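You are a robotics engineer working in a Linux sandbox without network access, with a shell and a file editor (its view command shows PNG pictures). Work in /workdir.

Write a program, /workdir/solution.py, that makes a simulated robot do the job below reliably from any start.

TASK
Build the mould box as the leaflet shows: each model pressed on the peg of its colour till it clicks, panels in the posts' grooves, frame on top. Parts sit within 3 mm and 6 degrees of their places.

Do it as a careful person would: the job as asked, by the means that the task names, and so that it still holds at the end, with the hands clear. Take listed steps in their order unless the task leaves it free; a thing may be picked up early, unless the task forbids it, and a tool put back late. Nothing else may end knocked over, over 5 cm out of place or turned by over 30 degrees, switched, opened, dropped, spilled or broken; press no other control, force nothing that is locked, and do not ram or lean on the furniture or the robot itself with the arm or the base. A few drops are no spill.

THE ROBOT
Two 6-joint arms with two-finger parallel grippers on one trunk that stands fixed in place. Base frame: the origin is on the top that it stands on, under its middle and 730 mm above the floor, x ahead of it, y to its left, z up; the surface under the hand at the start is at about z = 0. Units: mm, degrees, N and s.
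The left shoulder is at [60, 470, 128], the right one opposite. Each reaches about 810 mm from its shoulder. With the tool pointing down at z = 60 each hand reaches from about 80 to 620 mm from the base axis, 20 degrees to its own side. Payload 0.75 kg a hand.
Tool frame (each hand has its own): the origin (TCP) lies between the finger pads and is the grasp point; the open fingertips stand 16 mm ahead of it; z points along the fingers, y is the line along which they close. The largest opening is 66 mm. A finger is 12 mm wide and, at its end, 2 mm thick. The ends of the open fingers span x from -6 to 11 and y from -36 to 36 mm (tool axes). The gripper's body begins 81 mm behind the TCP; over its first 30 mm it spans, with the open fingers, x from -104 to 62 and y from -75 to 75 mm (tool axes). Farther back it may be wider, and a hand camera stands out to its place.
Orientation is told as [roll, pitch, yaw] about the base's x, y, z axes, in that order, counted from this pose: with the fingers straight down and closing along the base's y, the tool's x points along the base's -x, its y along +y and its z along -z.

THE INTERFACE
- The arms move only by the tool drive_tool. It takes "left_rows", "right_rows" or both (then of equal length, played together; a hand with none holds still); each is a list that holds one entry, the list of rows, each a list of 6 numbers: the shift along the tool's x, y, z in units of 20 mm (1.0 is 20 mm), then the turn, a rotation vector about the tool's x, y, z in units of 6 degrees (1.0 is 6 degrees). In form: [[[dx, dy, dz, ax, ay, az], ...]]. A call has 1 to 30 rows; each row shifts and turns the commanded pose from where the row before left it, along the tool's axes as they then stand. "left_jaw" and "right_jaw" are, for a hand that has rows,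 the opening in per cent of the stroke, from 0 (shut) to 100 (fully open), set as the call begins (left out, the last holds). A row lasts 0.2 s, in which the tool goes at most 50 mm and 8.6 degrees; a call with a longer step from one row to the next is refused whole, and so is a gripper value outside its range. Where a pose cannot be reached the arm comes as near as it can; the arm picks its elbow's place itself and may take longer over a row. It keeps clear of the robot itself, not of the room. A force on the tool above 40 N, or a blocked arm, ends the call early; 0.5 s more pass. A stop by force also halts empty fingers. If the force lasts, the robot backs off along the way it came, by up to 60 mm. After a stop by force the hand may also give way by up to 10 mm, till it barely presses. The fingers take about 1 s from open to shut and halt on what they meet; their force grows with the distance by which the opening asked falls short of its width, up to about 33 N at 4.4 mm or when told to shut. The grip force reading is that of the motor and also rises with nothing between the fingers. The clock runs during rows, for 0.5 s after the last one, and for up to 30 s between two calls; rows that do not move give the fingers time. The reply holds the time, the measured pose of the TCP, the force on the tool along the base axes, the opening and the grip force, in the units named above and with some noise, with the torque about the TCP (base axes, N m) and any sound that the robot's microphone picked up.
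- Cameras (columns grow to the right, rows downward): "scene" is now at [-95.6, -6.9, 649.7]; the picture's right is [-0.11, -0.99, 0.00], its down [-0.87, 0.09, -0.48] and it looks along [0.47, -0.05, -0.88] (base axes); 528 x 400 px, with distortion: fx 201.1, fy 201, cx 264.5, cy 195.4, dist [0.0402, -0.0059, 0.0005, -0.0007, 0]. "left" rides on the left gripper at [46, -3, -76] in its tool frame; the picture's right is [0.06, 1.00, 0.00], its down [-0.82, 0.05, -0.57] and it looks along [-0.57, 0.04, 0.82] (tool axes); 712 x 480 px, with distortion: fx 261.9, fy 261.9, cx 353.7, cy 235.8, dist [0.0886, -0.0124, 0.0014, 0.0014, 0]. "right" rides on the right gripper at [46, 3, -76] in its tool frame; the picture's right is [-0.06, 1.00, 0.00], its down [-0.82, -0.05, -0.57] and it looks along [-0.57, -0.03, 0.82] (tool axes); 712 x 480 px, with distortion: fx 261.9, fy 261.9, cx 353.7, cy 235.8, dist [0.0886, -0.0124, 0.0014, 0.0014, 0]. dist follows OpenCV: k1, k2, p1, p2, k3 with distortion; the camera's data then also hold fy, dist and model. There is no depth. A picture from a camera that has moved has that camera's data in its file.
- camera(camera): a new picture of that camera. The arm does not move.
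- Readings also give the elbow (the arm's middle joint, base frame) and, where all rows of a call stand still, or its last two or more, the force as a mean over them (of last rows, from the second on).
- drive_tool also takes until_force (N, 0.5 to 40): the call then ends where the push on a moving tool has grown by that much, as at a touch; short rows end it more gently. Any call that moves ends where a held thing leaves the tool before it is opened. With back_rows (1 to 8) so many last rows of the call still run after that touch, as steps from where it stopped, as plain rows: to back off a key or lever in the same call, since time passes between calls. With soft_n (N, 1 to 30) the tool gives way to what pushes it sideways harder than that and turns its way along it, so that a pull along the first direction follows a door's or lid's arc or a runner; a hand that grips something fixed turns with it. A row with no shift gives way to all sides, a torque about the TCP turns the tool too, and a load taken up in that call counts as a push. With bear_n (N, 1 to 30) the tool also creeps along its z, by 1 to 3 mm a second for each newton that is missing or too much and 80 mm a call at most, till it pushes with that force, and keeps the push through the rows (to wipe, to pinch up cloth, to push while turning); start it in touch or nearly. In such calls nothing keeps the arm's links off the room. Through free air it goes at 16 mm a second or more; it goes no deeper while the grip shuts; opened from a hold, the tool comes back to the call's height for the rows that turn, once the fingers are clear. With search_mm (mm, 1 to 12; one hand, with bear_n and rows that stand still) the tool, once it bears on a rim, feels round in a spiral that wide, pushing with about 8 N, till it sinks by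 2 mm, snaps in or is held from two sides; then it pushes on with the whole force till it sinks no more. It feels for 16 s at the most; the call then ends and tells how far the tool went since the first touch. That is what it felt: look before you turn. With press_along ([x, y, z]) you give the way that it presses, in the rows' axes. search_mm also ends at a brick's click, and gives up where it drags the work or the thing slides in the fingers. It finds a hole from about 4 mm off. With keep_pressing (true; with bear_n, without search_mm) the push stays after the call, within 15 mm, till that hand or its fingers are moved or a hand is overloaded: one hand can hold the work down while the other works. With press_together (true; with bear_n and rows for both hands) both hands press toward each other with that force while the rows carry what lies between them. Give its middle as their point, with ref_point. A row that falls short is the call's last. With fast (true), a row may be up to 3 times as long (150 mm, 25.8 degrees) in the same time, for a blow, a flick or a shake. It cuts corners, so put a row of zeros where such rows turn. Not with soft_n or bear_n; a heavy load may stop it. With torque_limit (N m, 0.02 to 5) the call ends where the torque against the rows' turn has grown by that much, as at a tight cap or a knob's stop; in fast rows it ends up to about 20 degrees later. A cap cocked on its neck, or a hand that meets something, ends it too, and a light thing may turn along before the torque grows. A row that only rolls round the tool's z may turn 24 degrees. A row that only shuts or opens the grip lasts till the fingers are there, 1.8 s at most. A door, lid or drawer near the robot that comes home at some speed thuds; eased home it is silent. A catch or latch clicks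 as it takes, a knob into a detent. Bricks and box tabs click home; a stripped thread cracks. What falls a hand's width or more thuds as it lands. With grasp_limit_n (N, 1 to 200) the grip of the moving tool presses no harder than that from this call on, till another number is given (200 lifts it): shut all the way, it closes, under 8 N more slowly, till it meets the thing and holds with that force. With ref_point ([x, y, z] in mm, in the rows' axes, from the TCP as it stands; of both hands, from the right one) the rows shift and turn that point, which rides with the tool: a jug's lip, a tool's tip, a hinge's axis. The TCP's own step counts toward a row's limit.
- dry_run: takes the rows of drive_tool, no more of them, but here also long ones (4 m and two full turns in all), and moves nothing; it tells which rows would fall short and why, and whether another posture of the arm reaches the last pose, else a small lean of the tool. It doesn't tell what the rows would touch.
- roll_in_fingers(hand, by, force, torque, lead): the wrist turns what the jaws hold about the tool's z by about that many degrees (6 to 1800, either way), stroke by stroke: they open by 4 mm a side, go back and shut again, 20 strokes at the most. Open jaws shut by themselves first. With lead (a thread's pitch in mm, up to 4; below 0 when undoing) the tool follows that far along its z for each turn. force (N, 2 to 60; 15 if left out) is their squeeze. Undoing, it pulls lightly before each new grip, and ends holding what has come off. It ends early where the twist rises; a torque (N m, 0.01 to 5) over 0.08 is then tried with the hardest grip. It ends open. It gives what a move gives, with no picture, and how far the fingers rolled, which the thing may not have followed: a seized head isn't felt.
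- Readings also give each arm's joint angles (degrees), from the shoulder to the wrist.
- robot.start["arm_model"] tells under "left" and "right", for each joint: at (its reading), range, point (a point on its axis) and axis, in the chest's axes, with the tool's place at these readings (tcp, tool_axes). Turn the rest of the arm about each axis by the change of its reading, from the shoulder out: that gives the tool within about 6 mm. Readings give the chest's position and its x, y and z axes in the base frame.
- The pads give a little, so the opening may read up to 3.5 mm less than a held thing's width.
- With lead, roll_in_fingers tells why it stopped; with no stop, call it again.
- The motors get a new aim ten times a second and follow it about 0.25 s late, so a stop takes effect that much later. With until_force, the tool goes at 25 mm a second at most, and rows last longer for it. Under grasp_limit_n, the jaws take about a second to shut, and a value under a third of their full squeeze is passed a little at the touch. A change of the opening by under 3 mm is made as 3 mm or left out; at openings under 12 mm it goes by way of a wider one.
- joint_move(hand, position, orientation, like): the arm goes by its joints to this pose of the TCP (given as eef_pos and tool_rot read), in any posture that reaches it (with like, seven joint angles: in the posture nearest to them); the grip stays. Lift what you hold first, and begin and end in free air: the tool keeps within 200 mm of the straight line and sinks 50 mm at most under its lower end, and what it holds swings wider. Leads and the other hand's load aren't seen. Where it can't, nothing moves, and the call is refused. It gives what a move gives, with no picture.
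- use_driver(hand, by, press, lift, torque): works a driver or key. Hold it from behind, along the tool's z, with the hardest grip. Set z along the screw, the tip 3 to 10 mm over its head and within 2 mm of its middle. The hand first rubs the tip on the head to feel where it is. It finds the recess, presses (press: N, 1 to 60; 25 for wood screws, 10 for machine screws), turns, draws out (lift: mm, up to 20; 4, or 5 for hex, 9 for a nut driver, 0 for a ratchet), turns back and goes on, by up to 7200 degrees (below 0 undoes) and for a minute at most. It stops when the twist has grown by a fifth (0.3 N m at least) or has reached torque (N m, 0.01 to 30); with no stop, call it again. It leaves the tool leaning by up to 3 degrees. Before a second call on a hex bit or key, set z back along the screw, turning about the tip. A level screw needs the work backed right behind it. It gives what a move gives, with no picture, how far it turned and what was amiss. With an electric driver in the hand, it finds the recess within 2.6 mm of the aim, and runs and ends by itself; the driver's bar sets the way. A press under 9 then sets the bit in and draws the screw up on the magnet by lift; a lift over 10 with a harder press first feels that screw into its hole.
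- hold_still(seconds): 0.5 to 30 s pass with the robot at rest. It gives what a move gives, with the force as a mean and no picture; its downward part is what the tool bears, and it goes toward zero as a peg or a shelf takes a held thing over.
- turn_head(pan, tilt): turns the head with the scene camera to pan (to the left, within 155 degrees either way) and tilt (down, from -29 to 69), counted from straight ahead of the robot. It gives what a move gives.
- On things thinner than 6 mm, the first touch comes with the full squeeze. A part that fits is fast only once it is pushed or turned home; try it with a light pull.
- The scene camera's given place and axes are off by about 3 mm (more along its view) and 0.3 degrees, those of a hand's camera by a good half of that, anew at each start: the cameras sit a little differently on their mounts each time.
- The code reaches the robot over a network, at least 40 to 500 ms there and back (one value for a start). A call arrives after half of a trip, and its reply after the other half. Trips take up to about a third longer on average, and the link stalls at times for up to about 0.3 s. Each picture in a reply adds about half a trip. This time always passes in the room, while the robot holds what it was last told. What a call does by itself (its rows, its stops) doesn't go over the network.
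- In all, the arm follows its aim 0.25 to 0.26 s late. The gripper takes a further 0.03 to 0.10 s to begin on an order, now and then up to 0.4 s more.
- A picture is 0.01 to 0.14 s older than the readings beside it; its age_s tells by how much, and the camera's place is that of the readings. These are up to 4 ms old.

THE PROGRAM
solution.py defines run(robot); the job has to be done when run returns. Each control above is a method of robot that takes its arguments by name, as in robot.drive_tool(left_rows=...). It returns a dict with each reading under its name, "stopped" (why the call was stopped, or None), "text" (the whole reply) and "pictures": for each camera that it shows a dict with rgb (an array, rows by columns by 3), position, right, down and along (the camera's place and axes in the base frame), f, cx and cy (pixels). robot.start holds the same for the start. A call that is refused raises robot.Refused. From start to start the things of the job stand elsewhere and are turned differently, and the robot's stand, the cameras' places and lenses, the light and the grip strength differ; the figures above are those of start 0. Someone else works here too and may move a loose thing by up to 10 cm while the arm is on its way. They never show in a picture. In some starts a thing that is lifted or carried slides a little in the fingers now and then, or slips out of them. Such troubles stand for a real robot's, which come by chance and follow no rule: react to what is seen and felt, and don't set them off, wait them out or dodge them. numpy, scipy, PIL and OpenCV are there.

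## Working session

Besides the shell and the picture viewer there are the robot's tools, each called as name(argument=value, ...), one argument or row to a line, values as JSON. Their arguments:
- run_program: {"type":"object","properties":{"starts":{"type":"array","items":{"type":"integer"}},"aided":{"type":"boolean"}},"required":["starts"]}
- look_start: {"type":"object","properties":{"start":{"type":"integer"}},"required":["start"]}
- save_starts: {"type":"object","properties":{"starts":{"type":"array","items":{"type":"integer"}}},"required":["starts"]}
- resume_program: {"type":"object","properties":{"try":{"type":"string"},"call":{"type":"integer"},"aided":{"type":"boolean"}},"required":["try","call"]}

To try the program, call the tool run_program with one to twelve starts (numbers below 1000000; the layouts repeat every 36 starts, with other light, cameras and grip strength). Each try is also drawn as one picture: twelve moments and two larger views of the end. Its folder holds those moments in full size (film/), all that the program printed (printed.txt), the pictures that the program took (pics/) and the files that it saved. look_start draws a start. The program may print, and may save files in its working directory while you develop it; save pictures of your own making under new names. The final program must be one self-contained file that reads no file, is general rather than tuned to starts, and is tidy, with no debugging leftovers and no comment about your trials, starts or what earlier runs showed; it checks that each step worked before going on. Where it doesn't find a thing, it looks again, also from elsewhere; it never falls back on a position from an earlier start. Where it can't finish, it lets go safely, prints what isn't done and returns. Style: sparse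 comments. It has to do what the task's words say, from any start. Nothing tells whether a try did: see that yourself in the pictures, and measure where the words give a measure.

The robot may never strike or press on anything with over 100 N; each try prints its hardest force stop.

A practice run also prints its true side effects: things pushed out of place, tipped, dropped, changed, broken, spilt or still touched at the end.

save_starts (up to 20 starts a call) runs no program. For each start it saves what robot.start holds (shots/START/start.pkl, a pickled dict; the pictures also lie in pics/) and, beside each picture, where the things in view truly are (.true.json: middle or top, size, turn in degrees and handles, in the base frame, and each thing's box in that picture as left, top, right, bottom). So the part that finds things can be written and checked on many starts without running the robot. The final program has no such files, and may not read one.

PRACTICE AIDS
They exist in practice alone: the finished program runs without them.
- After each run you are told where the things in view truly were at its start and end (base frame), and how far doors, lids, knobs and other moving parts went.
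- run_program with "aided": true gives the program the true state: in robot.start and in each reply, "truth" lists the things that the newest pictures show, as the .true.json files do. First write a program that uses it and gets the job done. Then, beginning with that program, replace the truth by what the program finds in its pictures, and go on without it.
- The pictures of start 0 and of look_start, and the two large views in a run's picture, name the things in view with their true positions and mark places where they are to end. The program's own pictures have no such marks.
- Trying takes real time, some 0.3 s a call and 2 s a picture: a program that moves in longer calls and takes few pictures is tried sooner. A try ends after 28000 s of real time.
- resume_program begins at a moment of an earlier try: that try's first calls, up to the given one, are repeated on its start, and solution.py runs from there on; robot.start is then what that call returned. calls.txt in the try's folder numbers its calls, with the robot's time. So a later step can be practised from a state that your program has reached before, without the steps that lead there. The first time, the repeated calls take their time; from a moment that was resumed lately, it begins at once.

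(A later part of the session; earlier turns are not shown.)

```bash
cd /workdir && cat src/f_arm.py src/g_job.py
```

```text
# ---------------------------------------------------------------- the arms

PLAY = np.array([0.09, 1.08, 0.39, 0.11, 0.08, 0.07])  # degrees that a joint trails its command
SCATTER = np.array([0.07, 0.2, 0.16, 0.15, 0.13, 0.2])  # how far it ends from where it is sent
# degrees that a joint sags, per metre of lever of the elbow, the wrist, the TCP and a point beside it
SAG = np.array([[0, 0, 0, 0], [0.37, 1.83, 0.8, 0], [0, 1.46, 0.17, 0], [0, 0, 2.7, -0.7], [0, 0, 1.66, -0.43], [0, 0, 1.58, -1.58]])
STIFFNESS = np.array([43, 255, 230, 78, 37, 10])  # N m per radian
ROW = np.array([20, 20, 20, 6, 6, 6])


class Dropped(Trouble):
    """The part is no longer between the fingers."""

    def __init__(self, arm):
        super().__init__(f"the {arm.held.kind.name} slipped out of the fingers")
        self.arm = arm


class Unreachable(Trouble):
    """The arm can't take a posture, which plans shun from then on."""

    def __init__(self, arm, q):
        super().__init__(f"the {arm.side} arm can't get there")
        arm.shunned.append(q)


def eased(count):
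    t = np.linspace(0, 1, count + 1)[1:]
    return 0.35 * t + 0.65 * t * t * (3 - 2 * t)


class Arm:
    """One arm. Its joints read with offsets and trail their commands; q and T are its true posture and tool pose."""

    def __init__(self, robot, side):
        self.robot, self.side, self.sign = robot, side, 1 if side == "right" else -1
        self.offsets, self.bias, self.play = np.zeros(6), np.zeros(6), PLAY.copy()
        self.doubt = np.array([np.diag([0.004 + 0.03 * p * p, 0.02 * p * p]) for p in PLAY])
        self.held, self.opening, self.parked, self.calibrated = None, 66, False, False
        self.clicked, self.shunned = False, []
        self.take(robot.start)
        facing = (inv(self.T) @ camera_pose(robot.start["pictures"][side]))[:3, :3]
        self.mount = self.nominal_mount = pose(facing, (46.5, 2.8 * self.sign, -76))
        self.command = self.reading
        self.anchor()

    @property
    def q(self):
        return self.reading + self.offsets

    @property
    def T(self):
        return forward(self.sign, self.q)

    @property
    def span(self):
        """The fingers' opening, to the nearest millimetre."""
        return round(max(self.width, 0))

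    def take(self, reply):
        """Merges the told pose and the told joint angles into one reading."""
        R = Rotation.from_euler("xyz", reply[self.side + "_tool_rot"], degrees=True).as_matrix()
        self.told = pose(R, reply[self.side + "_eef_pos"]) @ DOWN
        q = np.delete(reply[self.side + "_joint angles"], 2)
        J, weight = jacobian(self.sign, q, self.told[:3, 3]), np.repeat([0.15, 0.2], 3)
        miss = change(forward(self.sign, q), self.told)
        self.reading = q + np.linalg.solve(J.T @ (J * weight[:, None]) + np.eye(6), J.T @ (weight * miss))
        self.force = np.array(reply.get(self.side + "_mean force", reply[self.side + "_force"]))
        self.width = reply[self.side + "_grip_width"]
        self.clicked |= any(sound in str(reply.get("heard")) for sound in ("snap", "click"))

    def anchor(self):
        """Sets the robot's command to where the tool is, so that it is known."""
        turned = Rotation.from_matrix((self.told @ DOWN)[:3, :3]).as_euler("xyz", degrees=True)
        with contextlib.suppress(self.robot.Refused):
            reply = self.robot.joint_move(hand=self.side, position=self.told[:3, 3].tolist(), orientation=turned.tolist())
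            self.command = inverse(self.sign, self.told)
            self.take(reply)

    def drive(self, commands, opening=None):
        path = [self.command]
        for command in commands:
            step = untwist(inv(forward(self.sign, path[-1])) @ forward(self.sign, command))
            path += list(np.linspace(path[-1], command, int(max(norm(step[:3]) / 48, norm(step[3:]) / 8.4)) + 2)[1:])
        poses = forward(self.sign, path)
        rows = [(untwist(step) / ROW).round(7).tolist() for step in inv(poses[:-1]) @ poses[1:]]
        self.opening = self.opening if opening is None else opening
        jaw = {} if opening is None else {self.side + "_jaw": float(opening / 0.66)}
        for first in range(0, len(rows), 30):
            reply = self.robot.drive_tool(**{self.side + "_rows": [rows[first:first + 30]]}, **jaw)
            self.take(reply)
            self.command, jaw = inverse(self.sign, self.told) if reply["stopped"] else path[min(first + 30, len(rows))], {}
            trace(self, reply, len(rows))  # DBG
            if not reply["stopped"] and "out of reach" in reply["text"]:
                self.anchor()
                raise Unreachable(self, commands[-1] + self.offsets)
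            if self.held and (self.width < 0.4 * self.held.gripped or "left the tool" in str(reply["stopped"])):
                raise Dropped(self)
            if reply["stopped"]:
                raise Trouble(f"the {self.side} arm was stopped: {reply['stopped']}")

    def holding(self, q):
        """The command that keeps a posture, in the middle of each joint's play."""
        _, _, elbow, _, wrist, tool = links(self.sign, q)
        levers = [np.degrees(jacobian(self.sign, q, T[:3, 3])[2]) / 1000 for T in (elbow, wrist, tool, tool @ shift(100))]
        return q - self.offsets + self.bias + (SAG.T * levers).sum(0)

    def send(self, postures, opening=None, free=True, bend=0.0):
        """Passes through the postures with each joint led by its play, and takes the lead back at the end."""
        commands, way, steps = [], np.zeros(6), np.diff([self.q, *postures], axis=0)
        if within_limits(np.array(postures)).min() < min(within_limits(self.q), -6) - 0.5:
            raise Unreachable(self, postures[-1])
        for posture, step in zip(postures, steps):
            way = np.where(abs(step) > 2e-3, np.sign(step), way)
            commands.append(self.holding(posture) + way * self.play + bend)
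        last = commands[-1]
        self.drive(commands + [last, last, last - way * self.play], opening)
        lags(self, last - self.reading, way, steps, free, posture)  # DBG
        if free:
            self.learn(posture - self.q, way, steps)

    def learn(self, short, way, steps):
        """Corrects each joint's sag and play by how far it fell short."""
        gone = abs(steps.sum(0))
        for j in np.flatnonzero(way):
            doubt = self.doubt[j] + np.diag([1, 0.25]) * (0.1 + PLAY[j]) ** 2 * (0.002 + min(norm(gone), 60) / 3000)
            H = np.array([1, way[j]])
            gain = doubt @ H / (H @ doubt @ H + (0.08 + SCATTER[j]) ** 2 + (0.06 * steps[-1, j]) ** 2)
            self.doubt[j] = doubt - np.outer(gain, H @ doubt)
            self.bias[j], self.play[j] = np.array([self.bias[j], self.play[j]]) + gain * np.clip(short[j], -0.6, 0.6)
        self.play = np.clip(self.play, 0.3 * PLAY, 2 * PLAY)

    def jaws(self, opening):
        self.drive([self.command], opening)

    def follow(self, legs, opening=None):
        """Goes along each leg (postures), slowing at the corners."""
        postures = []
        for leg in legs:
            leg = np.vstack([np.linspace(a, b, 12, endpoint=False) for a, b in zip(leg, leg[1:])] + [leg[-1]])
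            T = forward(self.sign, leg)
            turns = Rotation.from_matrix(T[1:, :3, :3] @ T[:-1, :3, :3].transpose(0, 2, 1)).magnitude()
            effort = np.maximum(norm(np.diff(T[:, :3, 3], axis=0), axis=1) / 30, np.degrees(turns) / 6.2)
            effort = np.r_[0, np.cumsum(np.maximum(effort, abs(np.diff(leg, axis=0)).max(1) / 7))]
            if effort[-1] > 0.05:
                postures += list(np.array([np.interp(eased(int(effort[-1]) + 2) * effort[-1], effort, joint) for joint in leg.T]).T)
        self.send(postures or [self.q], opening)

    def bend(self, point, force):
        """How far each joint's spring has to be wound for a point of the tool to exert the force."""
        return np.degrees(np.degrees(force @ jacobian(self.sign, self.q, apply(self.T, point))[:3]) / 1000 / STIFFNESS)

    def glide(self, goals, point, pace=7, free=True, push=(0, 0, 0)):
        """Takes a point of the tool in straight lines through the places that the goals give it."""
        at, postures = shift(*point), []
        levers = norm(jacobian(self.sign, self.q, apply(self.T, point))[:3], axis=0)
        stops = [T @ at for T in [self.T, *goals]]
        for start, end in zip(stops, stops[1:]):
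            whole = change(start, end)
            swept = levers @ abs(inverse(self.sign, end @ inv(at)) - inverse(self.sign, start @ inv(at)))
            shares = eased(int(max(norm(whole[:3]) / pace, norm(whole[3:]) / 3, swept / 5 / pace)) + 1)
            postures += [inverse(self.sign, nudge(start, whole * t) @ inv(at)) for t in shares]
        self.send(postures, free=free, bend=self.bend(point, np.array(push)))

    def settle(self, goal, point, weight, tolerance):
        """Brings a point of the tool close to where the goal has it, sparing joints whose help isn't worth their play.

        weight: what a millimetre along, and a degree round, each of the world's axes counts for."""
        at, weight = shift(*point), np.array(weight)
        for _ in range(4):
            miss = change(self.T @ at, goal @ at) * weight
            if norm(miss) < tolerance:
                break
            if norm(miss) > 5:
                self.glide([goal], point)
                continue
            J, options = jacobian(self.sign, self.q, apply(self.T, point)) * weight[:, None], []
            for used in itertools.product((1, 0), repeat=6):
                A = J * used
                step, risk = np.linalg.solve(A.T @ A + 1e-3 * np.eye(6), A.T @ miss), SCATTER * norm(A, axis=0)
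                options.append((norm(miss - A @ step) ** 2 + risk @ risk + 0.02 * step @ step, step))
            step = min(options, key=lambda option: option[0])[1]
            if not step.any():
                break
            self.send([self.q + step])

    def bear(self, point, force, sideways=(0, 0)):
        self.glide([shift(z=-0.5) @ self.T], point, free=False, push=(*sideways, -force))

    def relax(self):
        self.send([self.q], free=False)


def calibration(arm, sightings, marks):
    """Joint offsets, the camera's seat and the marks' places that best explain what the hand's camera saw."""

    def unpack(x):
        places = {mark: nudge(T, np.r_[d[:3], 0, 0, d[3]]) for (mark, T), d in zip(marks.items(), x[12:].reshape(-1, 4))}
        return x[:6], arm.nominal_mount @ twist(x[6:12]), places

    def misses(x):
        offsets, mount, places = unpack(x)
        return np.concatenate([weight @ change(forward(arm.sign, reading + offsets) @ mount @ seen, places[mark])
                               for mark, reading, seen, weight in sightings] + [x / spread])

    spread = np.r_[2, 2, 2, 3, 3, 4, 1.5, 1.5, 2.2, 0.3, 0.3, 0.3, np.tile([4, 4, 0.4, 1.5], len(marks))]
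    solved = least_squares(misses, np.zeros(len(spread)), x_scale=spread, loss="soft_l1", f_scale=2, max_nfev=40)
    return *unpack(solved.x), norm(solved.fun[:6 * len(sightings)].reshape(-1, 6), axis=1)


# ---------------------------------------------------------------- knowing where things are

AREA = (-50, 570, -500, 455)
FAIR = 0.42  # the least share of a shape's edges that a picture has to show
QUARTERS = rz([0, 90, 180, 270])
RESTING = (15, 15, 1.2, 0.6, 0.6, 15)
UNCALIBRATED = (20, 20, 15, 4, 4, 6)
OWN_BULK = [corners_of(piece) for piece in PLINTHS + MAST]


class Lost(Trouble):
    """A thing isn't where it was last seen."""


class Thing:
    """A thing on the table, or on its holder: the base, the slotted block or an arm."""

    def __init__(self, kind, T, holder=None):
        self.kind, self.seat, self.studied, self.share, self.votes = kind, None, False, 1.0, np.zeros(4)
        self.grip, self.gripped, self.taken, self.regrip, self.doubted, self.setbacks = None, 0.0, None, False, False, 0
        self.put(T, holder)

    def put(self, T, holder=None):
        self.holder, self.local = holder, T if holder is None else inv(holder.T) @ T

    @property
    def T(self):
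        return self.local if self.holder is None else self.holder.T @ self.local

    @property
    def middle(self):
        return apply(self.T, self.kind.shape.middle)


def aligned(kind, T, like):
    """Of the poses that look the same as T, the one nearest to like."""
    poses = T @ (kind.same if len(kind.shape.lines) else rz(np.arange(360)))
    return poses[np.einsum("kij,ij,i->k", poses[:, :3, :3], like[:3, :3], [1, 1, 20]).argmax()]


class Table:
    """The things on the table, as far as the cameras have shown them."""

    def __init__(self, robot):
        self.robot, self.things, self.phantoms, self.unsure = robot, [], [], True
        self.whites = {name: white_of(picture) for name, picture in robot.start["pictures"].items()}
        self.arms = [Arm(robot, "right"), Arm(robot, "left")]

    def of_kind(self, kind):
        return [thing for thing in self.things if thing.kind is kind]

    def the(self, kind):
        if not self.of_kind(kind):
            raise Lost(f"no {kind.name} is in sight")
        return self.of_kind(kind)[0]

    @property
    def base(self):
        return self.the(BASE)

    def missing(self):
        return [kind for kind in [BASE, RACK] + ORDER if len(self.of_kind(kind)) < max(len(kind.seats), 1)]

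    def other(self, arm):
        return self.arms[arm is self.arms[0]]

    def assembly(self, thing, kinds=ORDER):
        """The shape of the thing with the parts that sit on it, and all these."""
        riders = [other for other in self.things if other.holder is thing and other.kind in kinds]
        if not riders:
            return thing.kind.shape, [thing]
        return Group([(thing.kind.shape, np.eye(4))] + [(other.kind.shape, other.local) for other in riders]), [thing] + riders

    def picture(self, camera):
        return self.robot.camera(camera=camera)["pictures"][camera]

    def furnish(self, view, arms):
        view.blockers = [(arm, finger_shape(arm.width), arm.T) for arm in arms]
        view.blockers += [(thing, thing.kind.shape, thing.T) for thing in self.things]
        return view

    def overview(self):
        picture = self.picture("scene")
        return self.furnish(View(picture, camera_pose(picture), self.whites["scene"]), self.arms)

    def look(self, arm):
        picture = self.picture(arm.side)
        return self.furnish(View(picture, arm.T @ arm.mount, self.whites[arm.side]), [arm])

    def covered(self, view, but):
        """What of the picture is taken up by the robot and by other known things."""
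        hulls = [apply(T, hull) for owner, shape, T in view.blockers if owner not in but for hull in shape.hulls]
        balls = []
        for arm in self.arms:
            balls += [*np.c_[arm_balls(arm.sign, arm.q)], *np.c_[apply(arm.T, BODY[:, :3]), BODY[:, 3]]]
        ahead = [ball for ball in balls if (ball[:3] - view.T[:3, 3]) @ view.T[:3, 2] > 2.5 * ball[3] + 40]
        return view.cover(hulls + OWN_BULK, ahead)

    def candidates(self, view, kind, but, area=AREA):
        """Where the kind's colour shows, best first; it counts for less at the table's rim, where other things lie."""
        spots = view.spots(*kind.patch, area, self.covered(view, but))
        return sorted(((score / (1 + (x > 520 or y > 400)), np.array([x, y])) for score, (x, y) in spots), key=lambda spot: -spot[0])

    def locate(self, view, thing, place, rests, slack=RESTING):
        """The best fit of the thing lying about that place, turned any way."""
        shape, but = self.assembly(thing)
        size = norm(thing.kind.shape.high[:2]) if thing.kind in (BASE, RACK, FRAME, *PANELS) else 18
        step = np.clip(170 * view.scale(np.r_[place, 20]) / size, 4, 12)
        poses = [shift(*place) @ rz(a) @ rest for rest in rests for a in np.arange(0, 360, step)]
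        found = track(view, shape, poses, 6 + 0.3 * thing.kind.patch[1], slack, but)
        twins = [about(apply(found.T, shape.middle), rz(a)) @ found.T for a in (90, 180, 270)]
        found = best_of([found] + [track(view, shape, [T], 3, slack, but) for T in twins if found.length])
        if thing.kind is BASE:
            red, yellow = (view.tint(c, apply(found.T, [(x, y, 2) for x in (-38, 38) for y in (-6, 6)])) for c in ("red", "yellow"))
            if (red - yellow) @ [1, 1, -1, -1] < 0:
                found.T = found.T @ rz(180)
        return found

    def seek(self, view, thing, span=9, slack=RESTING):
        """The thing in a hand's picture: where it was, or else anywhere near."""
        (shape, but), kind, found = self.assembly(thing), thing.kind, Fit(thing.T)
        if thing.studied:
            poses = [about(thing.middle, rz(a)) @ thing.T for a in (0, -3, 3, -6, 6)]
            found = track(view, shape, poses, span, slack, but)
        x, y, _ = thing.middle
        for rests in (kind.rests[:1], kind.rests[1:]):
            if found.share < kind.sure and rests and thing.holder is None:
                area = max(x - 140, AREA[0]), min(x + 140, AREA[1]), max(y - 140, AREA[2]), min(y + 140, AREA[3])
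                places = [place for score, place in self.candidates(view, kind, but, area)[:3] if score > 0.06]
                if kind is POST:
                    others = [other.middle[:2] for other in self.of_kind(POST) if other is not thing]
                    places = [place for place in places if all(norm(place - other) > 20 for other in others)]
                    places = sorted(places, key=lambda place: norm(place - (x, y)))[:2]
                found = best_of([found] + [self.locate(view, thing, place, rests, slack) for place in places])
        show(view, kind.name, shape, found, but)  # DBG
        if found.share < FAIR:
            raise Lost(f"the {kind.name} isn't where it was")
        found.T = aligned(kind, found.T, thing.T)
        return found

    def see_base(self, view):
        """The base's pose as this picture has it, which also takes up what the calibration leaves."""
        base, slack = self.base, (4, 4, 1.5, 0.5, 0.5, 1.5)
        for shape, but in (self.assembly(base), self.assembly(base, MODELS)):
            found = best_of([fit([view], shape, base.T, slack, but), track(view, shape, [base.T], 8, slack, but)])
            show(view, "base", shape, found, but, change(base.T, found.T))  # DBG
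            if found.share > FAIR:
                base.put(levelled(found.T, BASE_TOP))
                return found.T
        raise Lost("the base isn't where it was")

    def weigh_grooves(self, view, post, T):
        """Adds this view's word on which way the post's grooves face; tells whether that has turned it."""
        post.votes += [fit([view], POST.shape, T @ quarter, (1, 1, 1, 0.6, 0.6, 2), [post], reaches=(2.5, 1.5, 1.5)).evidence
                       for quarter in QUARTERS]
        note("votes", post.votes - post.votes.max())  # DBG
        best = post.votes.argmax()
        post.local, post.votes = post.local @ QUARTERS[best], np.roll(post.votes, -best)
        return best != 0

    def sight(self, view, thing):
        """Brings the thing's pose up to date; tells how far off that was."""
        holder, before = thing.holder, thing.T
        if holder:
            self.see_base(view) if holder.kind is BASE else self.sight(view, holder)
            before = thing.T
            found = fit([view], thing.kind.shape, before, (1.5, 1.5, 0.7, 1, 1, 1), [thing])
            show(view, thing.kind.name, thing.kind.shape, found, [thing])  # DBG
            thing.put(found.T if found.share > FAIR else before, holder)
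        else:
            found = self.seek(view, thing)
            thing.put(found.T)
        if thing.kind is POST:
            thing.put(min(thing.T @ QUARTERS, key=lambda T: norm(change(before, T))), holder)
            thing.votes *= norm(change(before, thing.T)) < 10
            self.weigh_grooves(view, thing, thing.T)
        thing.studied, thing.share = True, found.share
        return change(before, thing.T)

    def survey_large(self, view, kind):
        known = self.of_kind(kind)
        if known and known[0].holder:
            return
        thing = known[0] if known else Thing(kind, shift(x=-900))
        if not known:
            self.things += [thing] + [Thing(panel, thing.T @ T, thing) for panel, T in SLOTS if kind is RACK]
        shape, but = self.assembly(thing)
        if kind is LEAFLET:
            found = track(view, shape, [shift(480, -40) @ rz(a) for a in range(-9, 10, 3)], 180, RESTING, self.things)
        else:
            places = [place for _, place in self.candidates(view, kind, but)[:3]]
            found = best_of(self.locate(view, thing, place, kind.rests) for place in places)
        show(view, kind.name, shape, found, but)  # DBG
        if found.share < 0.3:
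            if not known:
                self.things = [other for other in self.things if other not in but]
        elif not known or norm(change(thing.T, aligned(kind, found.T, thing.T))) > 9:
            thing.put(levelled(found.T, kind.rests[0][2, 3]))
            thing.studied = True

    def survey_small(self, view, kind, least, loose=()):
        """Adds the likeliest places for parts that are missing, and forgets those of the loose that aren't there."""
        wanted = len(kind.seats) - len(self.of_kind(kind)) + len(loose)
        places = [place for score, place in self.candidates(view, kind, loose)
                  if score > least and all(norm(place - other) > 15 for other in self.phantoms)][:wanted]
        note("spots", kind.name, [(round(float(s), 2), p) for s, p in self.candidates(view, kind, loose)[:wanted + 2]])  # DBG
        for thing in loose:
            near = [place for place in places if norm(place - thing.middle[:2]) < 16]
            if near:
                places = [place for place in places if place is not near[0]]
            else:
                self.things.remove(thing)
        self.things += [Thing(kind, shift(*place) @ kind.rests[0]) for place in places]

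    def survey(self):
        view = self.overview()
        for kind in (LEAFLET, BASE, RACK, FRAME):
            self.survey_large(self.furnish(view, self.arms), kind)
        for kind in ORDER[:-1]:
            loose = [thing for thing in self.of_kind(kind) if thing.holder is None]
            self.survey_small(self.furnish(view, self.arms), kind, 0.07, loose)
        check(self)  # DBG

    def bulk(self, but=None):
        pieces = [piece for thing in self.things if thing is not but for piece in moved(thing.T, thing.kind.bulk)]
        if not self.of_kind(LEAFLET):
            pieces += [box(-100, 600, -500, 500, 0, 80)] + moved(shift(435) @ ry(26.5), [box(0, 200, -300, 400, 0, 310)])
        return MAST + SURROUNDINGS + pieces

    def space(self, arm, but=None, as_is=False):
        """The arm's room, with the other arm parked or else as it is."""
        other = self.other(arm)
        if as_is and not other.parked:
            beside = [drum(r, z - r, z + r, x, y) for x, y, z, r in limb_at(other.sign, other.q, other.span)]
        else:
            beside = [box(190, 410, 385 * arm.sign, 555 * arm.sign, 200, 480)]
        return Space(arm, self.bulk(but or arm.held) + beside)

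    def free_spots(self, thing, rests):
        """Places to set the thing down, with a penalty for each."""
        kind = thing.kind
        cells = np.array([(x, y, 20.0) for x in range(90, 480, 40) for y in range(-320, 330, 40)])
        gaps = Bulk(self.bulk(thing) + PLINTHS).gap(cells[:, None], norm(kind.shape.high[None, :2], axis=1))
        turned = [rz(a) @ rest for rest in rests for a in range(0, 180 if kind is FRAME else 360, 45)]
        aim = (thing.middle[:2] + self.base.middle[:2]) / 2
        spots = [(norm(cell[:2] - aim) / 300 + (40 - gap) / 30 + 0.3 * RANDOM.random(), shift(*cell[:2]) @ rest)
                 for cell, gap in zip(cells, gaps) if gap > 22 for rest in turned + [np.eye(4)] * (kind in MODELS)]
        return sorted(spots, key=lambda spot: spot[0])[:150]
```

```bash
cd /workdir && cat src/h_work.py
```

```text
# ---------------------------------------------------------------- looking, taking and carrying

EVEN = (1, 1, 1, 0.5, 0.5, 0.5)
PADS = (PAD_MIDDLE, 0, 8)


class Bench(Table):
    def travel(self, arm, goal, opening=None, short=0.0):
        """Up, across and down to the goal, or to short above it."""
        space, load = self.space(arm, as_is=True), None
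        widest = max(arm.opening, opening or 0)
        if arm.held:
            points = np.vstack([arm.held.kind.shape.lines[:, :3], arm.held.kind.shape.corners])
            points = apply(arm.held.local, points[::len(points) // 60 + 1])
            load, widest = np.c_[points, np.full(len(points), 2.0)], arm.span
        up, over = space.above(arm.T, widest), space.above(goal, widest)
        route = space.route(inverse(arm.sign, up), inverse(arm.sign, over), widest, load)
        legs = [line(arm.sign, arm.T, up), route, line(arm.sign, over, shift(z=min(short, (over - goal)[2, 3])) @ goal)]
        arm.parked = False
        if opening is not None and opening > arm.opening:
            arm.follow([legs.pop(0)])
        arm.follow(legs, opening)

    def park(self, arm):
        if not arm.parked:
            self.travel(arm, shift(300, -470 * arm.sign, 220) @ DOWN)
            arm.parked = True

    def use(self, sign):
        arm = self.arms[sign < 0]
        self.park(self.other(arm))
        return arm

    def look_round(self):
        """Surveys the table with the arms out of the way; for what is missing, from other angles and with the hands' cameras."""
        for arm in sorted(self.arms, key=lambda arm: arm.held is not None):
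            self.park(arm)
        for pan, tilt in ((0, 60), (-14, 52), (14, 67)):
            self.robot.turn_head(pan=pan, tilt=tilt)
            self.survey()
            if not self.missing():
                return
        for x, y in ((370, 200), (140, 200), (140, -200), (370, -200)):
            if self.missing() and not any(arm.held for arm in self.arms):
                view = self.view_of(np.array([x, y, 0]), 200, [])
                for kind in self.missing():
                    if kind in (BASE, RACK, FRAME):
                        self.survey_large(view, kind)
                    else:
                        self.survey_small(view, kind, 0.15)
        if self.missing():
            self.phantoms.clear()

    def calibrate(self, arm, marks):
        """Learns the arm's joint offsets and its camera's seat from views of things whose shapes are known."""
        self.use(arm.sign)
        places, sightings, taken, space = {mark: mark.T for mark in marks}, [], [], self.space(arm)
        options = {mark: [option for distance in (115, 165) for option in
                          zip(*space.viewpoints(mark.middle, distance, (0, 18, 34, 48), 35))] for mark in marks}
        for mark in [marks[i] for i in (0, 0, 1, 1, 1, 0, 0, 0, 1, 1)]:
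            if not options[mark]:
                continue

            def worth(option):
                T, q = option
                novelty = min([norm((q - other) * [0.7, 1, 1, 0.8, 1, 0.45]) for other in taken], default=T[2, 3] / 2)
                return min(novelty, 110) - 0.12 * abs(q - arm.q).max() - 1.1 * max(0, angle_between(T[:3, 2], (0, 0, -1)) - 20)

            T, q = max(options[mark], key=worth)
            taken.append(q)
            self.travel(arm, T, 66)
            view = self.look(arm)
            try:
                found = self.seek(view, mark, 40 if len(sightings) < 2 else 20, UNCALIBRATED)
            except Lost:
                continue
            weight = inv(np.linalg.cholesky(found.spread + np.diag(np.repeat([0.3, 0.1], 3) ** 2)))
            sightings.append((mark, arm.reading, inv(view.T) @ found.T, weight))
            arm.offsets, arm.mount, solved, misses = calibration(arm, sightings, places)
            note("calibration", arm.side, mark.kind.name, arm.offsets, untwist(inv(arm.nominal_mount) @ arm.mount), misses, [T[:3, 3] for T in solved.values()])  # DBG
            for thing, T in solved.items():
                thing.put(T)
            if len(sightings) >= 7:
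                break
        if len(sightings) < 5 or np.sort(misses)[-2] > 4:
            raise Lost(f"the {arm.side} arm's views don't agree")
        arm.calibrated = True

    def view_of(self, target, distance, shun):
        """Brings an empty hand's camera to look at the target, from another side than the postures in shun."""
        options = []
        for arm in (arm for arm in self.arms if not arm.held):
            for T, q in zip(*self.space(arm).viewpoints(target, distance, (0, 18, 34, 48))):
                cost = angle_between(T[:3, 2], (0, 0, -1)) / 14 + abs(q[5]) / 120 + abs(q - arm.q).max() / 200 + arm.parked
                cost += norm(target[:2] - (60, -470 * arm.sign)) / 150 + max(0, 1 - within_limits(q) / 15)
                options.append((cost + sum(4 * (norm(q - other) < 70) for other in shun), arm, T, q))
        if not options:
            raise Lost("no hand can get a view there")
        _, arm, T, q = min(options, key=lambda option: option[0])
        shun.append(q)
        self.travel(self.use(arm.sign), T, 66)
        return self.look(arm)

    def study(self, thing):
        """Finds the thing's exact pose; what doesn't look like it from two sides is forgotten."""
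        shun = []
        for last in (False, True):
            try:
                self.sight(self.view_of(thing.middle, 75 + thing.kind.shape.radius, shun), thing)
            except Lost:
                continue
            if last or thing.share >= thing.kind.sure:
                return
            thing.studied = False
        self.phantoms.append(thing.middle[:2])
        self.things.remove(thing)
        raise Lost(f"the {thing.kind.name} isn't where it seemed to be")

    def plan(self, thing):
        kind, arm, best = thing.kind, thing.holder, Carry(np.inf)
        lying = max(kind.rests, key=lambda rest: rest[2, :3] @ thing.T[2, :3])
        spots = self.free_spots(thing, kind.rests[:1] + [lying] * (kind is POST and lying is not kind.rests[0]))
        seats = {i: self.base.T @ T for i, T in enumerate(kind.seats) if all(other.seat != i for other in self.of_kind(kind))}
        present = [thing.grip.altered(T=inv(thing.local))] if arm in self.arms else []
        for grips in (kind.grips, kind.grips + kind.makeshifts):
            if best.cost > 2 * RELAY:
                planner = Planner(kind, [self.space(each, thing) for each in self.arms], grips + present)
                source = planner.holding(arm.sign, thing.T) if present else planner.table(thing.T, 40)
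                best = min(best, planner.plan(thing.T, source, seats, spots, thing.regrip), key=lambda carry: carry.cost)
                note("plan", kind.name, best.cost, *([best.sign, best.seat, best.goal[:3, 3], "lean", angle_between((thing.T @ best.hold)[:3, 2], (0, 0, -1)), angle_between((best.goal @ best.hold)[:3, 2], (0, 0, -1)), best.onward and angle_between((best.goal @ best.onward.hold)[:3, 2], (0, 0, -1))] if best.grip else []))  # DBG
        if not np.isfinite(best.cost):
            raise Trouble(f"no way to bring the {kind.name} to its place")
        return best

    def grasp(self, arm, thing, carry, T):
        """Goes in from the backed pose and shuts the fingers on the part at T."""
        goal, grip = T @ carry.hold, carry.grip
        try:
            arm.glide([goal @ shift(z=-7)], PADS, pace=10)
            arm.settle(goal, PADS, EVEN, 0.9)
        except Unreachable:
            if norm(change(arm.T, goal)) > 4:
                raise
        if grip.on_table:
            arm.glide([shift(z=-3) @ goal], PADS, pace=2, free=False)
        arm.jaws(0)
        note("gripped", arm.width, grip.width, untwist(inv(goal) @ arm.T))  # DBG
        if abs(arm.width + 1.2 - grip.width) > min(3.5, 0.35 * grip.width):
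            arm.jaws(grip.opening)
            arm.glide([arm.T @ BACKED], PADS, free=False)
            thing.studied = thing.holder is not None
            raise Trouble(f"the fingers missed the {thing.kind.name}")
        slid = untwist(inv(arm.T) @ goal) * [1, 0, 1, 0, 1, 0]
        thing.holder, thing.local, thing.gripped, thing.grip = arm, twist(slid) @ inv(carry.hold), arm.width, grip
        arm.held, thing.taken, thing.regrip, thing.doubted = thing, thing.local, False, False

    def pick(self, thing, carry):
        arm, before, kind = self.use(carry.sign), thing.T, thing.kind
        self.travel(arm, before @ carry.hold @ BACKED, carry.grip.opening)
        view = self.look(arm)
        try:
            if norm(self.sight(view, thing)[:3]) < 5 and kind in MODELS:
                thing.put(fit([view], kind.shape, thing.T, (1, 1, 0.8, 0.6, 0.6, 2), [thing], before).T, thing.holder)
        except Lost:
            if not thing.doubted or thing.holder:
                thing.studied, thing.doubted = thing.holder is not None, True
                raise
        off = change(before @ carry.hold, thing.T @ carry.hold)
        if max(norm(off[:3]), norm(off[3:])) > 12 or thing.share < kind.sure - 0.05 and not thing.doubted:
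            thing.studied, thing.doubted = thing.holder is not None, True
            raise Trouble(f"the {kind.name} doesn't lie as it did")
        self.grasp(arm, thing, carry, thing.T)
        arm.glide([shift(z=24) @ arm.T], PADS, pace=6, free=not carry.grip.on_table)
        return arm

    def pass_over(self, giver, carry):
        """Passes the held part to the other hand in mid air."""
        thing, onward, taker = giver.held, carry.onward, self.other(giver)
        self.travel(self.use(giver.sign), carry.goal @ inv(thing.local))
        swung, opening = self.check_hold(self.look(giver), giver), thing.grip.opening
        if abs(swung) > 10 or gap_between(hand_at(giver.T, opening), hand_at(thing.T @ onward.hold, onward.grip.opening)) < 8:
            raise Trouble(f"the {thing.kind.name} has slid in the fingers")
        self.travel(taker, thing.T @ onward.hold @ BACKED, onward.grip.opening)
        view = self.furnish(self.look(taker), self.arms).in_hand(taker.T)
        found = track(view, thing.kind.shape, [inv(taker.T) @ thing.T], 5, (2, 3, 2, 1.5, 1.5, 1.5), [thing])
        show(view, "offered", thing.kind.shape, found, [thing], change(inv(taker.T) @ thing.T, found.T))  # DBG
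        self.grasp(taker, thing, onward, taker.T @ found.T if found.share > FAIR else thing.T)
        giver.held = None
        giver.jaws(opening)
        giver.glide([giver.T @ shift(z=-45)], PADS, free=False)

    def check_hold(self, view, arm):
        """Measures how the part sits in the fingers; tells by how many degrees it has swung."""
        thing, own = arm.held, view.in_hand(arm.T)
        if thing.kind in PANELS:
            others = [apply(other.T, other.kind.shape.corners) for other in self.things if other.kind in PANELS and other is not thing]
            found, slid = refit_held(own, thing, (0.5, 1, 0.5, 1, 0.5, 1), edge_on_handicap(view, arm.T, thing, others))
        else:
            found, slid = refit_held(own, thing, (1.5, 1, 1, 1, 2, 1))
        swung = untwist(found.T @ inv(thing.local))[4]
        show(own, "held " + thing.kind.name, thing.kind.shape, found, [thing], apply(found.T, thing.kind.shape.middle) - apply(thing.local, thing.kind.shape.middle), untwist(found.T @ inv(thing.local))[3:], "SLID" * slid)  # DBG
        if found.share > 0.2:
            thing.local, thing.taken = found.T, found.T if slid else thing.taken
        self.furnish(view, [arm])
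        if thing.kind is POST and self.weigh_grooves(view, thing, thing.T):
            thing.taken = thing.local
            raise Trouble("the post's grooves face another way than it seemed")
        return swung

    def lead(self, arm, poses, **how):
        """Takes the held part through the poses."""
        local = arm.held.local
        arm.glide([T @ inv(local) for T in poses], local[:3, 3], **how)

    def bring(self, arm, T, tolerance=1.0):
        local = arm.held.local
        arm.settle(T @ inv(local), local[:3, 3], arm.held.kind.weight, tolerance)

    def let_go(self, arm, T, holder=None):
        thing, arm.held = arm.held, None
        thing.put(T, holder)
        arm.relax()
        arm.jaws(thing.grip.opening)
        arm.glide([shift(z=34) @ arm.T], PADS, pace=9)

    def set_down(self, arm, goal):
        thing = arm.held
        self.travel(arm, shift(z=22) @ goal @ inv(thing.local))
        self.check_hold(self.look(arm), arm)
        self.bring(arm, shift(z=5) @ goal)
        self.lead(arm, [shift(z=-3) @ goal], pace=2.5, free=False)
        note("set down", change(goal, thing.T), arm.force)  # DBG
        self.let_go(arm, goal)
        self.sight(self.look(arm), thing)

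    def put_away(self, arm):
        """Sets the held part down on any free place."""
        thing = arm.held
        goals = np.array([spot @ same for _, spot in self.free_spots(thing, thing.kind.rests) for same in thing.kind.same])
        costs = self.space(self.use(arm.sign)).rate(goals @ inv(thing.local), thing.grip.opening, 40)
        if not np.isfinite(costs.min()):
            raise Trouble(f"no free place for the {thing.kind.name}")
        self.set_down(arm, goals[costs.argmin()])
```

```bash
cd /workdir && cat src/i_job.py dev/tail.py
```

```text
# ---------------------------------------------------------------- the job

LEANING = [rx(a) @ ry(-b) for a in (0, 8) for b in (0, 8)]  # a post upright, and pushed away from its grooves


def on_corner(corner, inset, z, tilt):
    """A post leaning over one corner of its foot, with that corner so far inside the socket's."""
    across = np.array([*corner, 0.0])
    return shift(*(11.5 - inset) * across[:2], z) @ twist(np.r_[0, 0, 0, np.cross((0, 0, tilt), across) / norm(across)]) @ shift(*-11 * across)


def on_end(half, beyond, z, drop, near=0.0, far=0.0):
    """A panel with its end at half so far beyond its place and lower by drop than the far one, and each end so far aside."""
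    yaw, tilt = np.degrees(np.arcsin(np.array([near - far, drop]) / 2 / half))
    return shift(half + np.sign(half) * beyond, near, z) @ rz(yaw) @ ry(tilt) @ shift(-half)


class Job(Bench):
    def see_seat(self, arm, place):
        view = self.look(arm)
        self.check_hold(view, arm)
        return self.see_base(view) @ place

    def handiest(self, arm, options, poses_of, need=1.0):
        """The options that the arm can carry out, the easiest first."""
        space, thing = self.space(arm), arm.held
        costs = [space.rate(np.array(poses_of(option)) @ inv(thing.local), thing.grip.width, 0, need).max() for option in options]
        note("handiest", np.array(costs))  # DBG
        return [options[i] for i in np.argsort(costs) if np.isfinite(costs[i])]

    def enter_straight(self, arm, seat, attempt):
        """Straight down, then round the place in light touches, till the tips of pegs or pins lead the part in."""
        thing, entry = arm.held, arm.held.kind.entry
        aims = [shift(*rz(137.5 * k)[:2, 0] * 0.5 * k ** 0.5) @ seat for k in range(attempt, attempt + 9, 2)]
        self.bring(arm, shift(z=entry + 4) @ aims[0], 0.9)
        note("hover", change(seat, arm.held.T))  # DBG
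        for aim in aims:
            self.lead(arm, [shift(z=min(change(seat, thing.T)[2], entry) - 4.5) @ aim], pace=2.5, free=False)
            note("touch", change(seat, aim)[:2], change(seat, thing.T), arm.force)  # DBG
            if change(seat, thing.T)[2] < entry - 3:
                return self.lead(arm, [shift(*change(seat, thing.T)[:2], -1) @ seat], pace=2.5, free=False)

    def enter_socket(self, arm, seat, attempt):
        """A post dips one corner into the socket, slides into the socket's corner and rights itself there."""
        corners = self.handiest(arm, list(rectangle(1, 1)), lambda corner: [seat @ on_corner(corner, 0, 4, 10)])
        if not corners or attempt > 3:
            return self.enter_straight(arm, seat, attempt - 4 * bool(corners))
        corner = corners[attempt % min(len(corners), 2)]
        inset, over, push = 3.5 + attempt / 2, 1.5 + attempt / 2, seat[:3, :2] @ corner * 0.6
        self.bring(arm, seat @ on_corner(corner, inset, SOCKET + 4, 10), 1.2)
        note("hover", corner, change(seat @ on_corner(corner, inset, SOCKET + 4, 10), arm.held.T))  # DBG
        self.lead(arm, [seat @ on_corner(corner, inset, SOCKET - 7.5, 10)], pace=3, free=False)
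        note("dipped", apply(inv(seat) @ arm.held.T, [*11 * corner, 0]) * [*corner, 1], arm.force)  # DBG
        self.lead(arm, [seat @ on_corner(corner, -over, 0.5, 9), seat @ on_corner(corner, -0.5, -1, 2)], pace=1.5, free=False, push=push)
        note("cornered", apply(inv(seat) @ arm.held.T, [*11 * corner, 0]) * [*corner, 1], arm.force)  # DBG
        self.lead(arm, [shift(z=-2) @ seat], pace=2, free=False)

    def enter_grooves(self, arm, seat, attempt):
        """A panel finds each groove from the side, where the posts give way, before it goes down."""
        thing = arm.held
        halves = [thing.kind.shape.high[0], thing.kind.shape.low[0]]
        halves = self.handiest(arm, halves, lambda half: [seat @ on_end(half, 0, 45, 21)]) or halves
        half = halves[attempt % len(halves)]
        self.lead(arm, [seat @ on_end(half, -9, 62, 21)])
        self.bring(arm, seat @ on_end(half, -9, 45, 21), 1.2)
        note("hover", half, change(seat @ on_end(half, -9, 45, 21), thing.T))  # DBG
        sweep = [(beyond, 45, 21, y, -y) for beyond, y in ((-3.5, 0), (-2.5, 3.5), (-1.5, -3.5), (-0.5, 3), (1, 0))]
        self.lead(arm, [seat @ on_end(half, *step) for step in sweep + [(6.5, 46, 10), (7, 45, 0)]], pace=2.5, free=False)
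        note("levelled", change(seat, thing.T), arm.force)  # DBG
        sweep = [(3.5, 45, 0), (2.5, 45, 3.5), (1.5, 45, -4), (0.5, 44, 4), (0, 41, -3), (0, 37, 1.5), (0, 33, 0)]
        self.lead(arm, [seat @ on_end(half, beyond, z, 0, far=y) for beyond, z, y in sweep], pace=1.5, free=False)
        note("centred", change(seat, thing.T), arm.force)  # DBG
        if change(seat, thing.T)[2] < 40 and abs(self.check_hold(self.look(arm), arm)) < 4:
            self.lead(arm, [shift(z=-2) @ seat], pace=5, free=False)

    def press_home(self, arm, seat):
        """Presses a model till it clicks or slides in the fingers, easing off what pushes it sideways; other parts only lightly."""
        thing, sideways, model = arm.held, np.zeros(2), arm.held.kind in MODELS
        for force in range(5, 36, 5) if model else (4, 8):
            if arm.clicked or arm.force[2] > 18 or norm(arm.force) > 29 or change(seat, thing.T)[2] < (-1.8 if model else force / 3.3):
                break
            arm.bear(thing.local[:3, 3], force, sideways)
            sideways += 0.35 * arm.force[:2] * (norm(arm.force[:2]) > 6)
            note("bear", force, change(seat, thing.T), arm.force, arm.clicked)  # DBG

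    def is_home(self, arm, seat, attempt):
        """A panel, which the camera sees edge-on, may hang lower in the fingers than it seems, and so stop high each time."""
        kind, off = arm.held.kind, change(seat, arm.held.T)
        if kind in MODELS:
            return arm.clicked
        return off[2] < 3.2 + 1.5 * min(attempt, 2) * (kind in PANELS) and norm(off[:2]) < 4 and norm(off[3:]) < 5

    def insert(self, arm, index):
        thing = arm.held
        kind, place = thing.kind, thing.kind.seats[index]
        enter = {POST: self.enter_socket, LONG: self.enter_grooves, SHORT: self.enter_grooves}.get(kind, self.enter_straight)
        short = 56 if kind is POST else 20 if kind in MODELS else 0
        self.travel(self.use(arm.sign), shift(z=kind.entry + 20) @ self.base.T @ place @ inv(thing.local), short=short)
        if short:
            view = self.look(arm)
            if view.edges(BASE.shape, self.base.T, [self.base])[3].sum() > 500:
                self.see_base(view)
            self.lead(arm, [shift(z=kind.entry + 20) @ self.base.T @ place], pace=12)
        for attempt in range(6):
            checkpoint(self, kind)  # DBG
            seat = self.see_seat(arm, place)
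            if not self.handiest(arm, [shift(z=-3.8 * (kind in MODELS)) @ self.base.T @ place], lambda T: [T], -2):
                thing.regrip = True
                raise Trouble(f"the {kind.name} sits badly in the fingers")
            arm.clicked = False
            enter(arm, seat, attempt)
            note("entered", attempt, change(seat, thing.T), arm.force, arm.clicked)  # DBG
            if change(seat, thing.T)[2] < min(kind.entry - 2, 6):
                self.press_home(arm, seat)
            if self.is_home(arm, seat, attempt):
                thing.seat = index
                self.let_go(arm, self.base.T @ place, self.base)
                return self.check_wall(thing) if kind in PANELS else self.check_seated(self.look(arm), thing)
            arm.relax()
            self.lead(arm, [shift(z=kind.entry + 18 - change(seat, thing.T)[2]) @ thing.T], free=False)
        thing.regrip = True
        raise Trouble(f"the {kind.name} won't go into its place")

    def seen_seated(self, view, base, thing):
        """Whether the picture shows the part in its seat, and its fit."""
        seat = base @ thing.kind.seats[thing.seat]
        found = best_of(fit([view], thing.kind.shape, seat @ T, (2, 2, 3, 3, 3, 3), [thing]) for T in LEANING[:4 if thing.kind is POST else 1])
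        off = change(seat, found.T)
        show(view, "seated " + thing.kind.name, thing.kind.shape, found, [thing], off)  # DBG
        return found.share > 0.7 * thing.kind.sure and norm(off[:2]) < 3 and abs(off[2]) < 5 and norm(off[3:]) < 5, found

    def check_seated(self, view, thing):
        """A part that neither this view nor another shows in its seat has to be taken again."""
        kind, (good, found) = thing.kind, self.seen_seated(view, self.see_base(view), thing)
        if not good:
            view = self.view_of(thing.middle, 75 + kind.shape.radius, [arm.q for arm in self.arms])
            good, found = self.seen_seated(view, self.see_base(view), thing)
        if good and not (kind is POST and self.weigh_grooves(view, thing, found.T)):
            return
        thing.seat = None
        if found.share < FAIR:
            self.things.remove(thing)
            raise Lost(f"the {kind.name} isn't in its place")
        if not good:
            thing.put(found.T, self.base)
        raise Trouble(f"the {kind.name} isn't sitting right")

    def check_wall(self, panel):
        """A panel that has missed a groove stands high and wedges its posts apart."""
        view = self.view_of(panel.middle, 75 + panel.kind.shape.radius, [])
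        base = self.see_base(view)
        for post in sorted(self.of_kind(POST), key=lambda post: norm(post.middle - panel.middle))[:2]:
            found = self.seen_seated(view, base, post)[1]
            if found.share > FAIR and angle_between(found.T[:3, 2], base[:3, 2]) > 5:
                panel.seat = None
                panel.put(shift(z=5) @ panel.T, self.base)
                raise Trouble(f"the {panel.kind.name} has missed a groove")
        self.check_seated(view, panel)

    def inspect(self):
        """Looks the walls over from up to three sides, and closely at each part that none of these views shows in its seat."""
        doubtful, shun = [thing for thing in self.things if thing.seat is not None and thing.kind not in MODELS], []
        while doubtful and len(shun) < 3:
            view = self.view_of(self.base.middle + (0, 0, 45), 130, shun)
            base = self.see_base(view)
            doubtful = [thing for thing in doubtful if not self.seen_seated(view, base, thing)[0]]
        for thing in doubtful:
            self.attempt(self.check_seated, view, thing)

    def deliver(self, arm, carry):
        thing = arm.held
        if carry.onward:
            self.pass_over(arm, carry)
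        elif carry.seat is None:
            self.set_down(self.use(arm.sign), carry.goal)
        else:
            seat = self.base.T @ thing.kind.seats[carry.seat]
            thing.local, thing.taken = (T @ inv(carry.goal) @ seat for T in (thing.local, thing.taken))
            self.insert(arm, carry.seat)

    def advance(self, kind):
        """Takes one part of this kind a step nearer to its seat."""
        waiting = [thing for thing in self.of_kind(kind) if thing.seat is None]
        if not waiting:
            raise Lost(f"no {kind.name} is in sight")
        thing = max(waiting, key=lambda thing: (thing.holder in self.arms, thing.holder is self.base, -thing.setbacks // 3,
                                                thing.studied and not thing.holder, abs(thing.middle[1])))
        try:
            if thing.holder in self.arms:
                return self.deliver(thing.holder, self.plan(thing))
            if not thing.studied and not thing.holder:
                self.study(thing)
            carry = self.plan(thing)
            self.deliver(self.pick(thing, carry), carry)
        except Trouble:
            thing.setbacks += 1
            raise

    def prepare(self):
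        for arm, kind in zip(self.arms, (FRAME, RACK)):
            if not arm.calibrated:
                self.calibrate(arm, [self.base, self.the(kind)][::arm.sign])

    def undone(self, kinds=ORDER):
        return [kind for kind in kinds if sum(thing.seat is not None for thing in self.of_kind(kind)) < len(kind.seats)]

    def attempt(self, step, *arguments):
        """Runs a step, after a look round if something was lost; tells whether it went well."""
        try:
            if self.unsure:
                self.look_round()
                self.unsure = False
            step(*arguments)
            return True
        except Exception as trouble:
            print(trouble)
            failed(self, trouble)  # DBG
            self.unsure |= isinstance(trouble, (Lost, Dropped))
            if isinstance(trouble, Dropped):
                self.things.remove(trouble.arm.held)
                trouble.arm.held = None
            return False

    def assemble(self, kinds):
        """Seats these kinds in their order, as long as the tries last; tells whether all are in."""
        kinds = [kind for kind in kinds if kind.name.split()[0] not in str(SKIP)]  # DBG
        tries = {kind: 9 + 4 * len(kind.seats) for kind in kinds}
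        while (left := self.undone(kinds)) and tries[left[0]]:
            tries[left[0]] -= 1
            checkpoint(self, left[0])  # DBG
            self.attempt(self.advance, left[0])
        return not left

    def withdraw(self):
        """Sets down what the hands still hold and parks them."""
        self.unsure = False
        for arm in self.arms:
            if arm.held and not any(arm.held is None or self.attempt(self.put_away, arm) for _ in range(2)):
                arm.held = None
                self.attempt(arm.jaws, 66)
        for arm in self.arms:
            any(self.attempt(self.park, arm) for _ in range(3))

    def build(self):
        if any(self.attempt(self.prepare) for _ in range(5)) and self.assemble(ORDER[:-1]):
            self.attempt(self.inspect)
            self.assemble(ORDER)
        self.withdraw()
        print("Not done: " + ", ".join(kind.name for kind in self.undone()) if self.undone() else "The mould box is built.")


def run(robot):
    Job(robot).build()


# ======== development only
import os as _os, threading as _th, pickle as _pk, time as _tm, traceback as _tb
np.set_printoptions(precision=2, suppress=True, linewidth=200)
_S = dict(t=0.0, n=0, pic=0, truth=None, fails=0, log=None, shown=0)


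def _fmt(a):
    if isinstance(a, float):
        return f"{a:.2f}"
    if isinstance(a, (list, tuple)):
        return "[" + ", ".join(map(_fmt, a)) + "]"
    return str(a)


def note(*a):
    if _S["log"] is None:
        _S["log"] = open("log.txt", "w")
    _S["log"].write(f"{_S['n']:4d} {_S['t']:6.1f} " + " ".join(map(_fmt, a)) + "\n")
    _S["log"].flush()


def trace(arm, reply, n):
    extra = [l for l in reply["text"].split("\n") if not any(l.startswith(k) for k in ("time", "left_", "right_", "left joints", "right joints", "chest", "head"))]
    note("   .", arm.side[0], n, arm.T[:3, 3].round(1), "F", arm.force, "w", arm.width, reply["stopped"] or "", *extra)


def lags(arm, lag, way, steps, free, posture):
    _pk.dump((arm.sign, _S["n"], arm.reading, lag, way, steps.sum(0), steps[-1], free, posture - arm.q, arm.bias.copy(), arm.play.copy(), arm.force), _S.setdefault("lags", None) or _S.__setitem__("lags", open("lags.pkl", "wb")) or _S["lags"])
    _S["lags"].flush()
    note("   . short", posture - arm.q, "way", way.astype(int), "cart", change(arm.T, forward(arm.sign, posture)))


def show(view, name, shape, found, but, *more):
    _S["shown"] += 1
    note("fit", _S["shown"], name, found.share, round(found.length), found.T[:3, 3], *more)
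    uv = view.edges(shape, found.T, but)[1] if found.length else np.zeros((0, 2))
    _pk.dump((_S["n"], _S["cam"], name, found.share, uv), open(f"fit{_S['shown']:03d}.pkl", "wb"))


def check(job):
    names = {"base": "mould base", "post": "corner post", "frame": "tie frame", "long panel": "long side panel", "short panel": "short side panel", "leaflet": "mould box leaflet"}
    out = []
    for thing in job.things:
        true = [t for t in _S["truth"] or [] if t["name"] in (names.get(thing.kind.name, thing.kind.name), "model " + thing.kind.name)]
        d = min([norm(np.array(t["centre"][:2]) - thing.middle[:2]) for t in true], default=-1)
        out.append(f"{thing.kind.name}{thing.middle.round()}{heading(thing.T[:3, 0]):.0f}:{d:.0f}")
    note("world", *out)


class _Stop(BaseException):
    pass


_KINDS = {k.name: k for k in MODELS + [BASE, POST, FRAME, LEAFLET, LONG, SHORT, RACK]}


class _Saver(_pk.Pickler):
    def persistent_id(self, o):
        if isinstance(o, Kind):
            return "kind:" + o.name
        if isinstance(o, _Spy):
            return "robot"
        if isinstance(o, type) and o in (Job, Arm, Thing, Grip):
            return "class:" + o.__name__

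    def reducer_override(self, o):
        if isinstance(o, (Job, Arm, Thing, Grip)):
            return object.__new__, (type(o),), o.__dict__
        return NotImplemented


def _load(robot):
    class Loader(_pk.Unpickler):
        def persistent_load(self, key):
            return robot if key == "robot" else _KINDS[key[5:]] if key.startswith("kind") else globals()[key[6:]]
    path, n = RESUME.split(":")
    _S["n"] = int(n)
    job = Loader(open(f"/workdir/runs/{path}/state{n}.pkl", "rb")).load()
    job.robot = robot
    return job


def checkpoint(job, kind):
    note("==", kind.name)
    with open(f"state{_S['n']}.pkl", "wb") as f:
        _Saver(f).dump(job)
    if kind.name == STOP_AT:
        raise _Stop


def failed(job, trouble):
    note("!! TROUBLE", type(trouble).__name__, trouble)
    if not isinstance(trouble, Trouble):
        note(_tb.format_exc())
        print("BUG", _tb.format_exc()[-500:])
    _S["fails"] += 1
    if _S["fails"] >= MAX_FAILS:
        raise _Stop


class _Spy:
    def __init__(self, robot):
        self.robot, self.start, self.Refused = robot, robot.start, robot.Refused
        self.file = open("replies.pkl", "wb")
        _pk.dump(dict(robot.start), self.file)

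    def __getattr__(self, name):
        def call(**k):
            reply = getattr(self.robot, name)(**k)
            _S["n"] += 1
            _S["t"] = reply.get("time", _S["t"])
            if name == "camera":
                _S["cam"] = k["camera"]
                _S["truth"] = reply.get("truth")
            light = dict(reply)
            light["pictures"] = {c: {**p, "rgb": None} for c, p in reply.get("pictures", {}).items()}
            _pk.dump((name, k, light), self.file)
            self.file.flush()
            return reply
        return call


_run = run


def run(robot):
    def bite():
        print("WATCHDOG", flush=True)
        _os._exit(3)
    timer = _th.Timer(WATCHDOG, bite)
    timer.daemon = True
    timer.start()
    began = _tm.time()
    try:
        _load(_Spy(robot)).build() if RESUME else _run(_Spy(robot))
    except _Stop:
        print("stopped early")
    except Exception:
        note(_tb.format_exc())
        print(_tb.format_exc()[-700:])
    print("calls", _S["n"], "sim", _S["t"], "real", round(_tm.time() - began), "cpu", round(_tm.process_time()))
```

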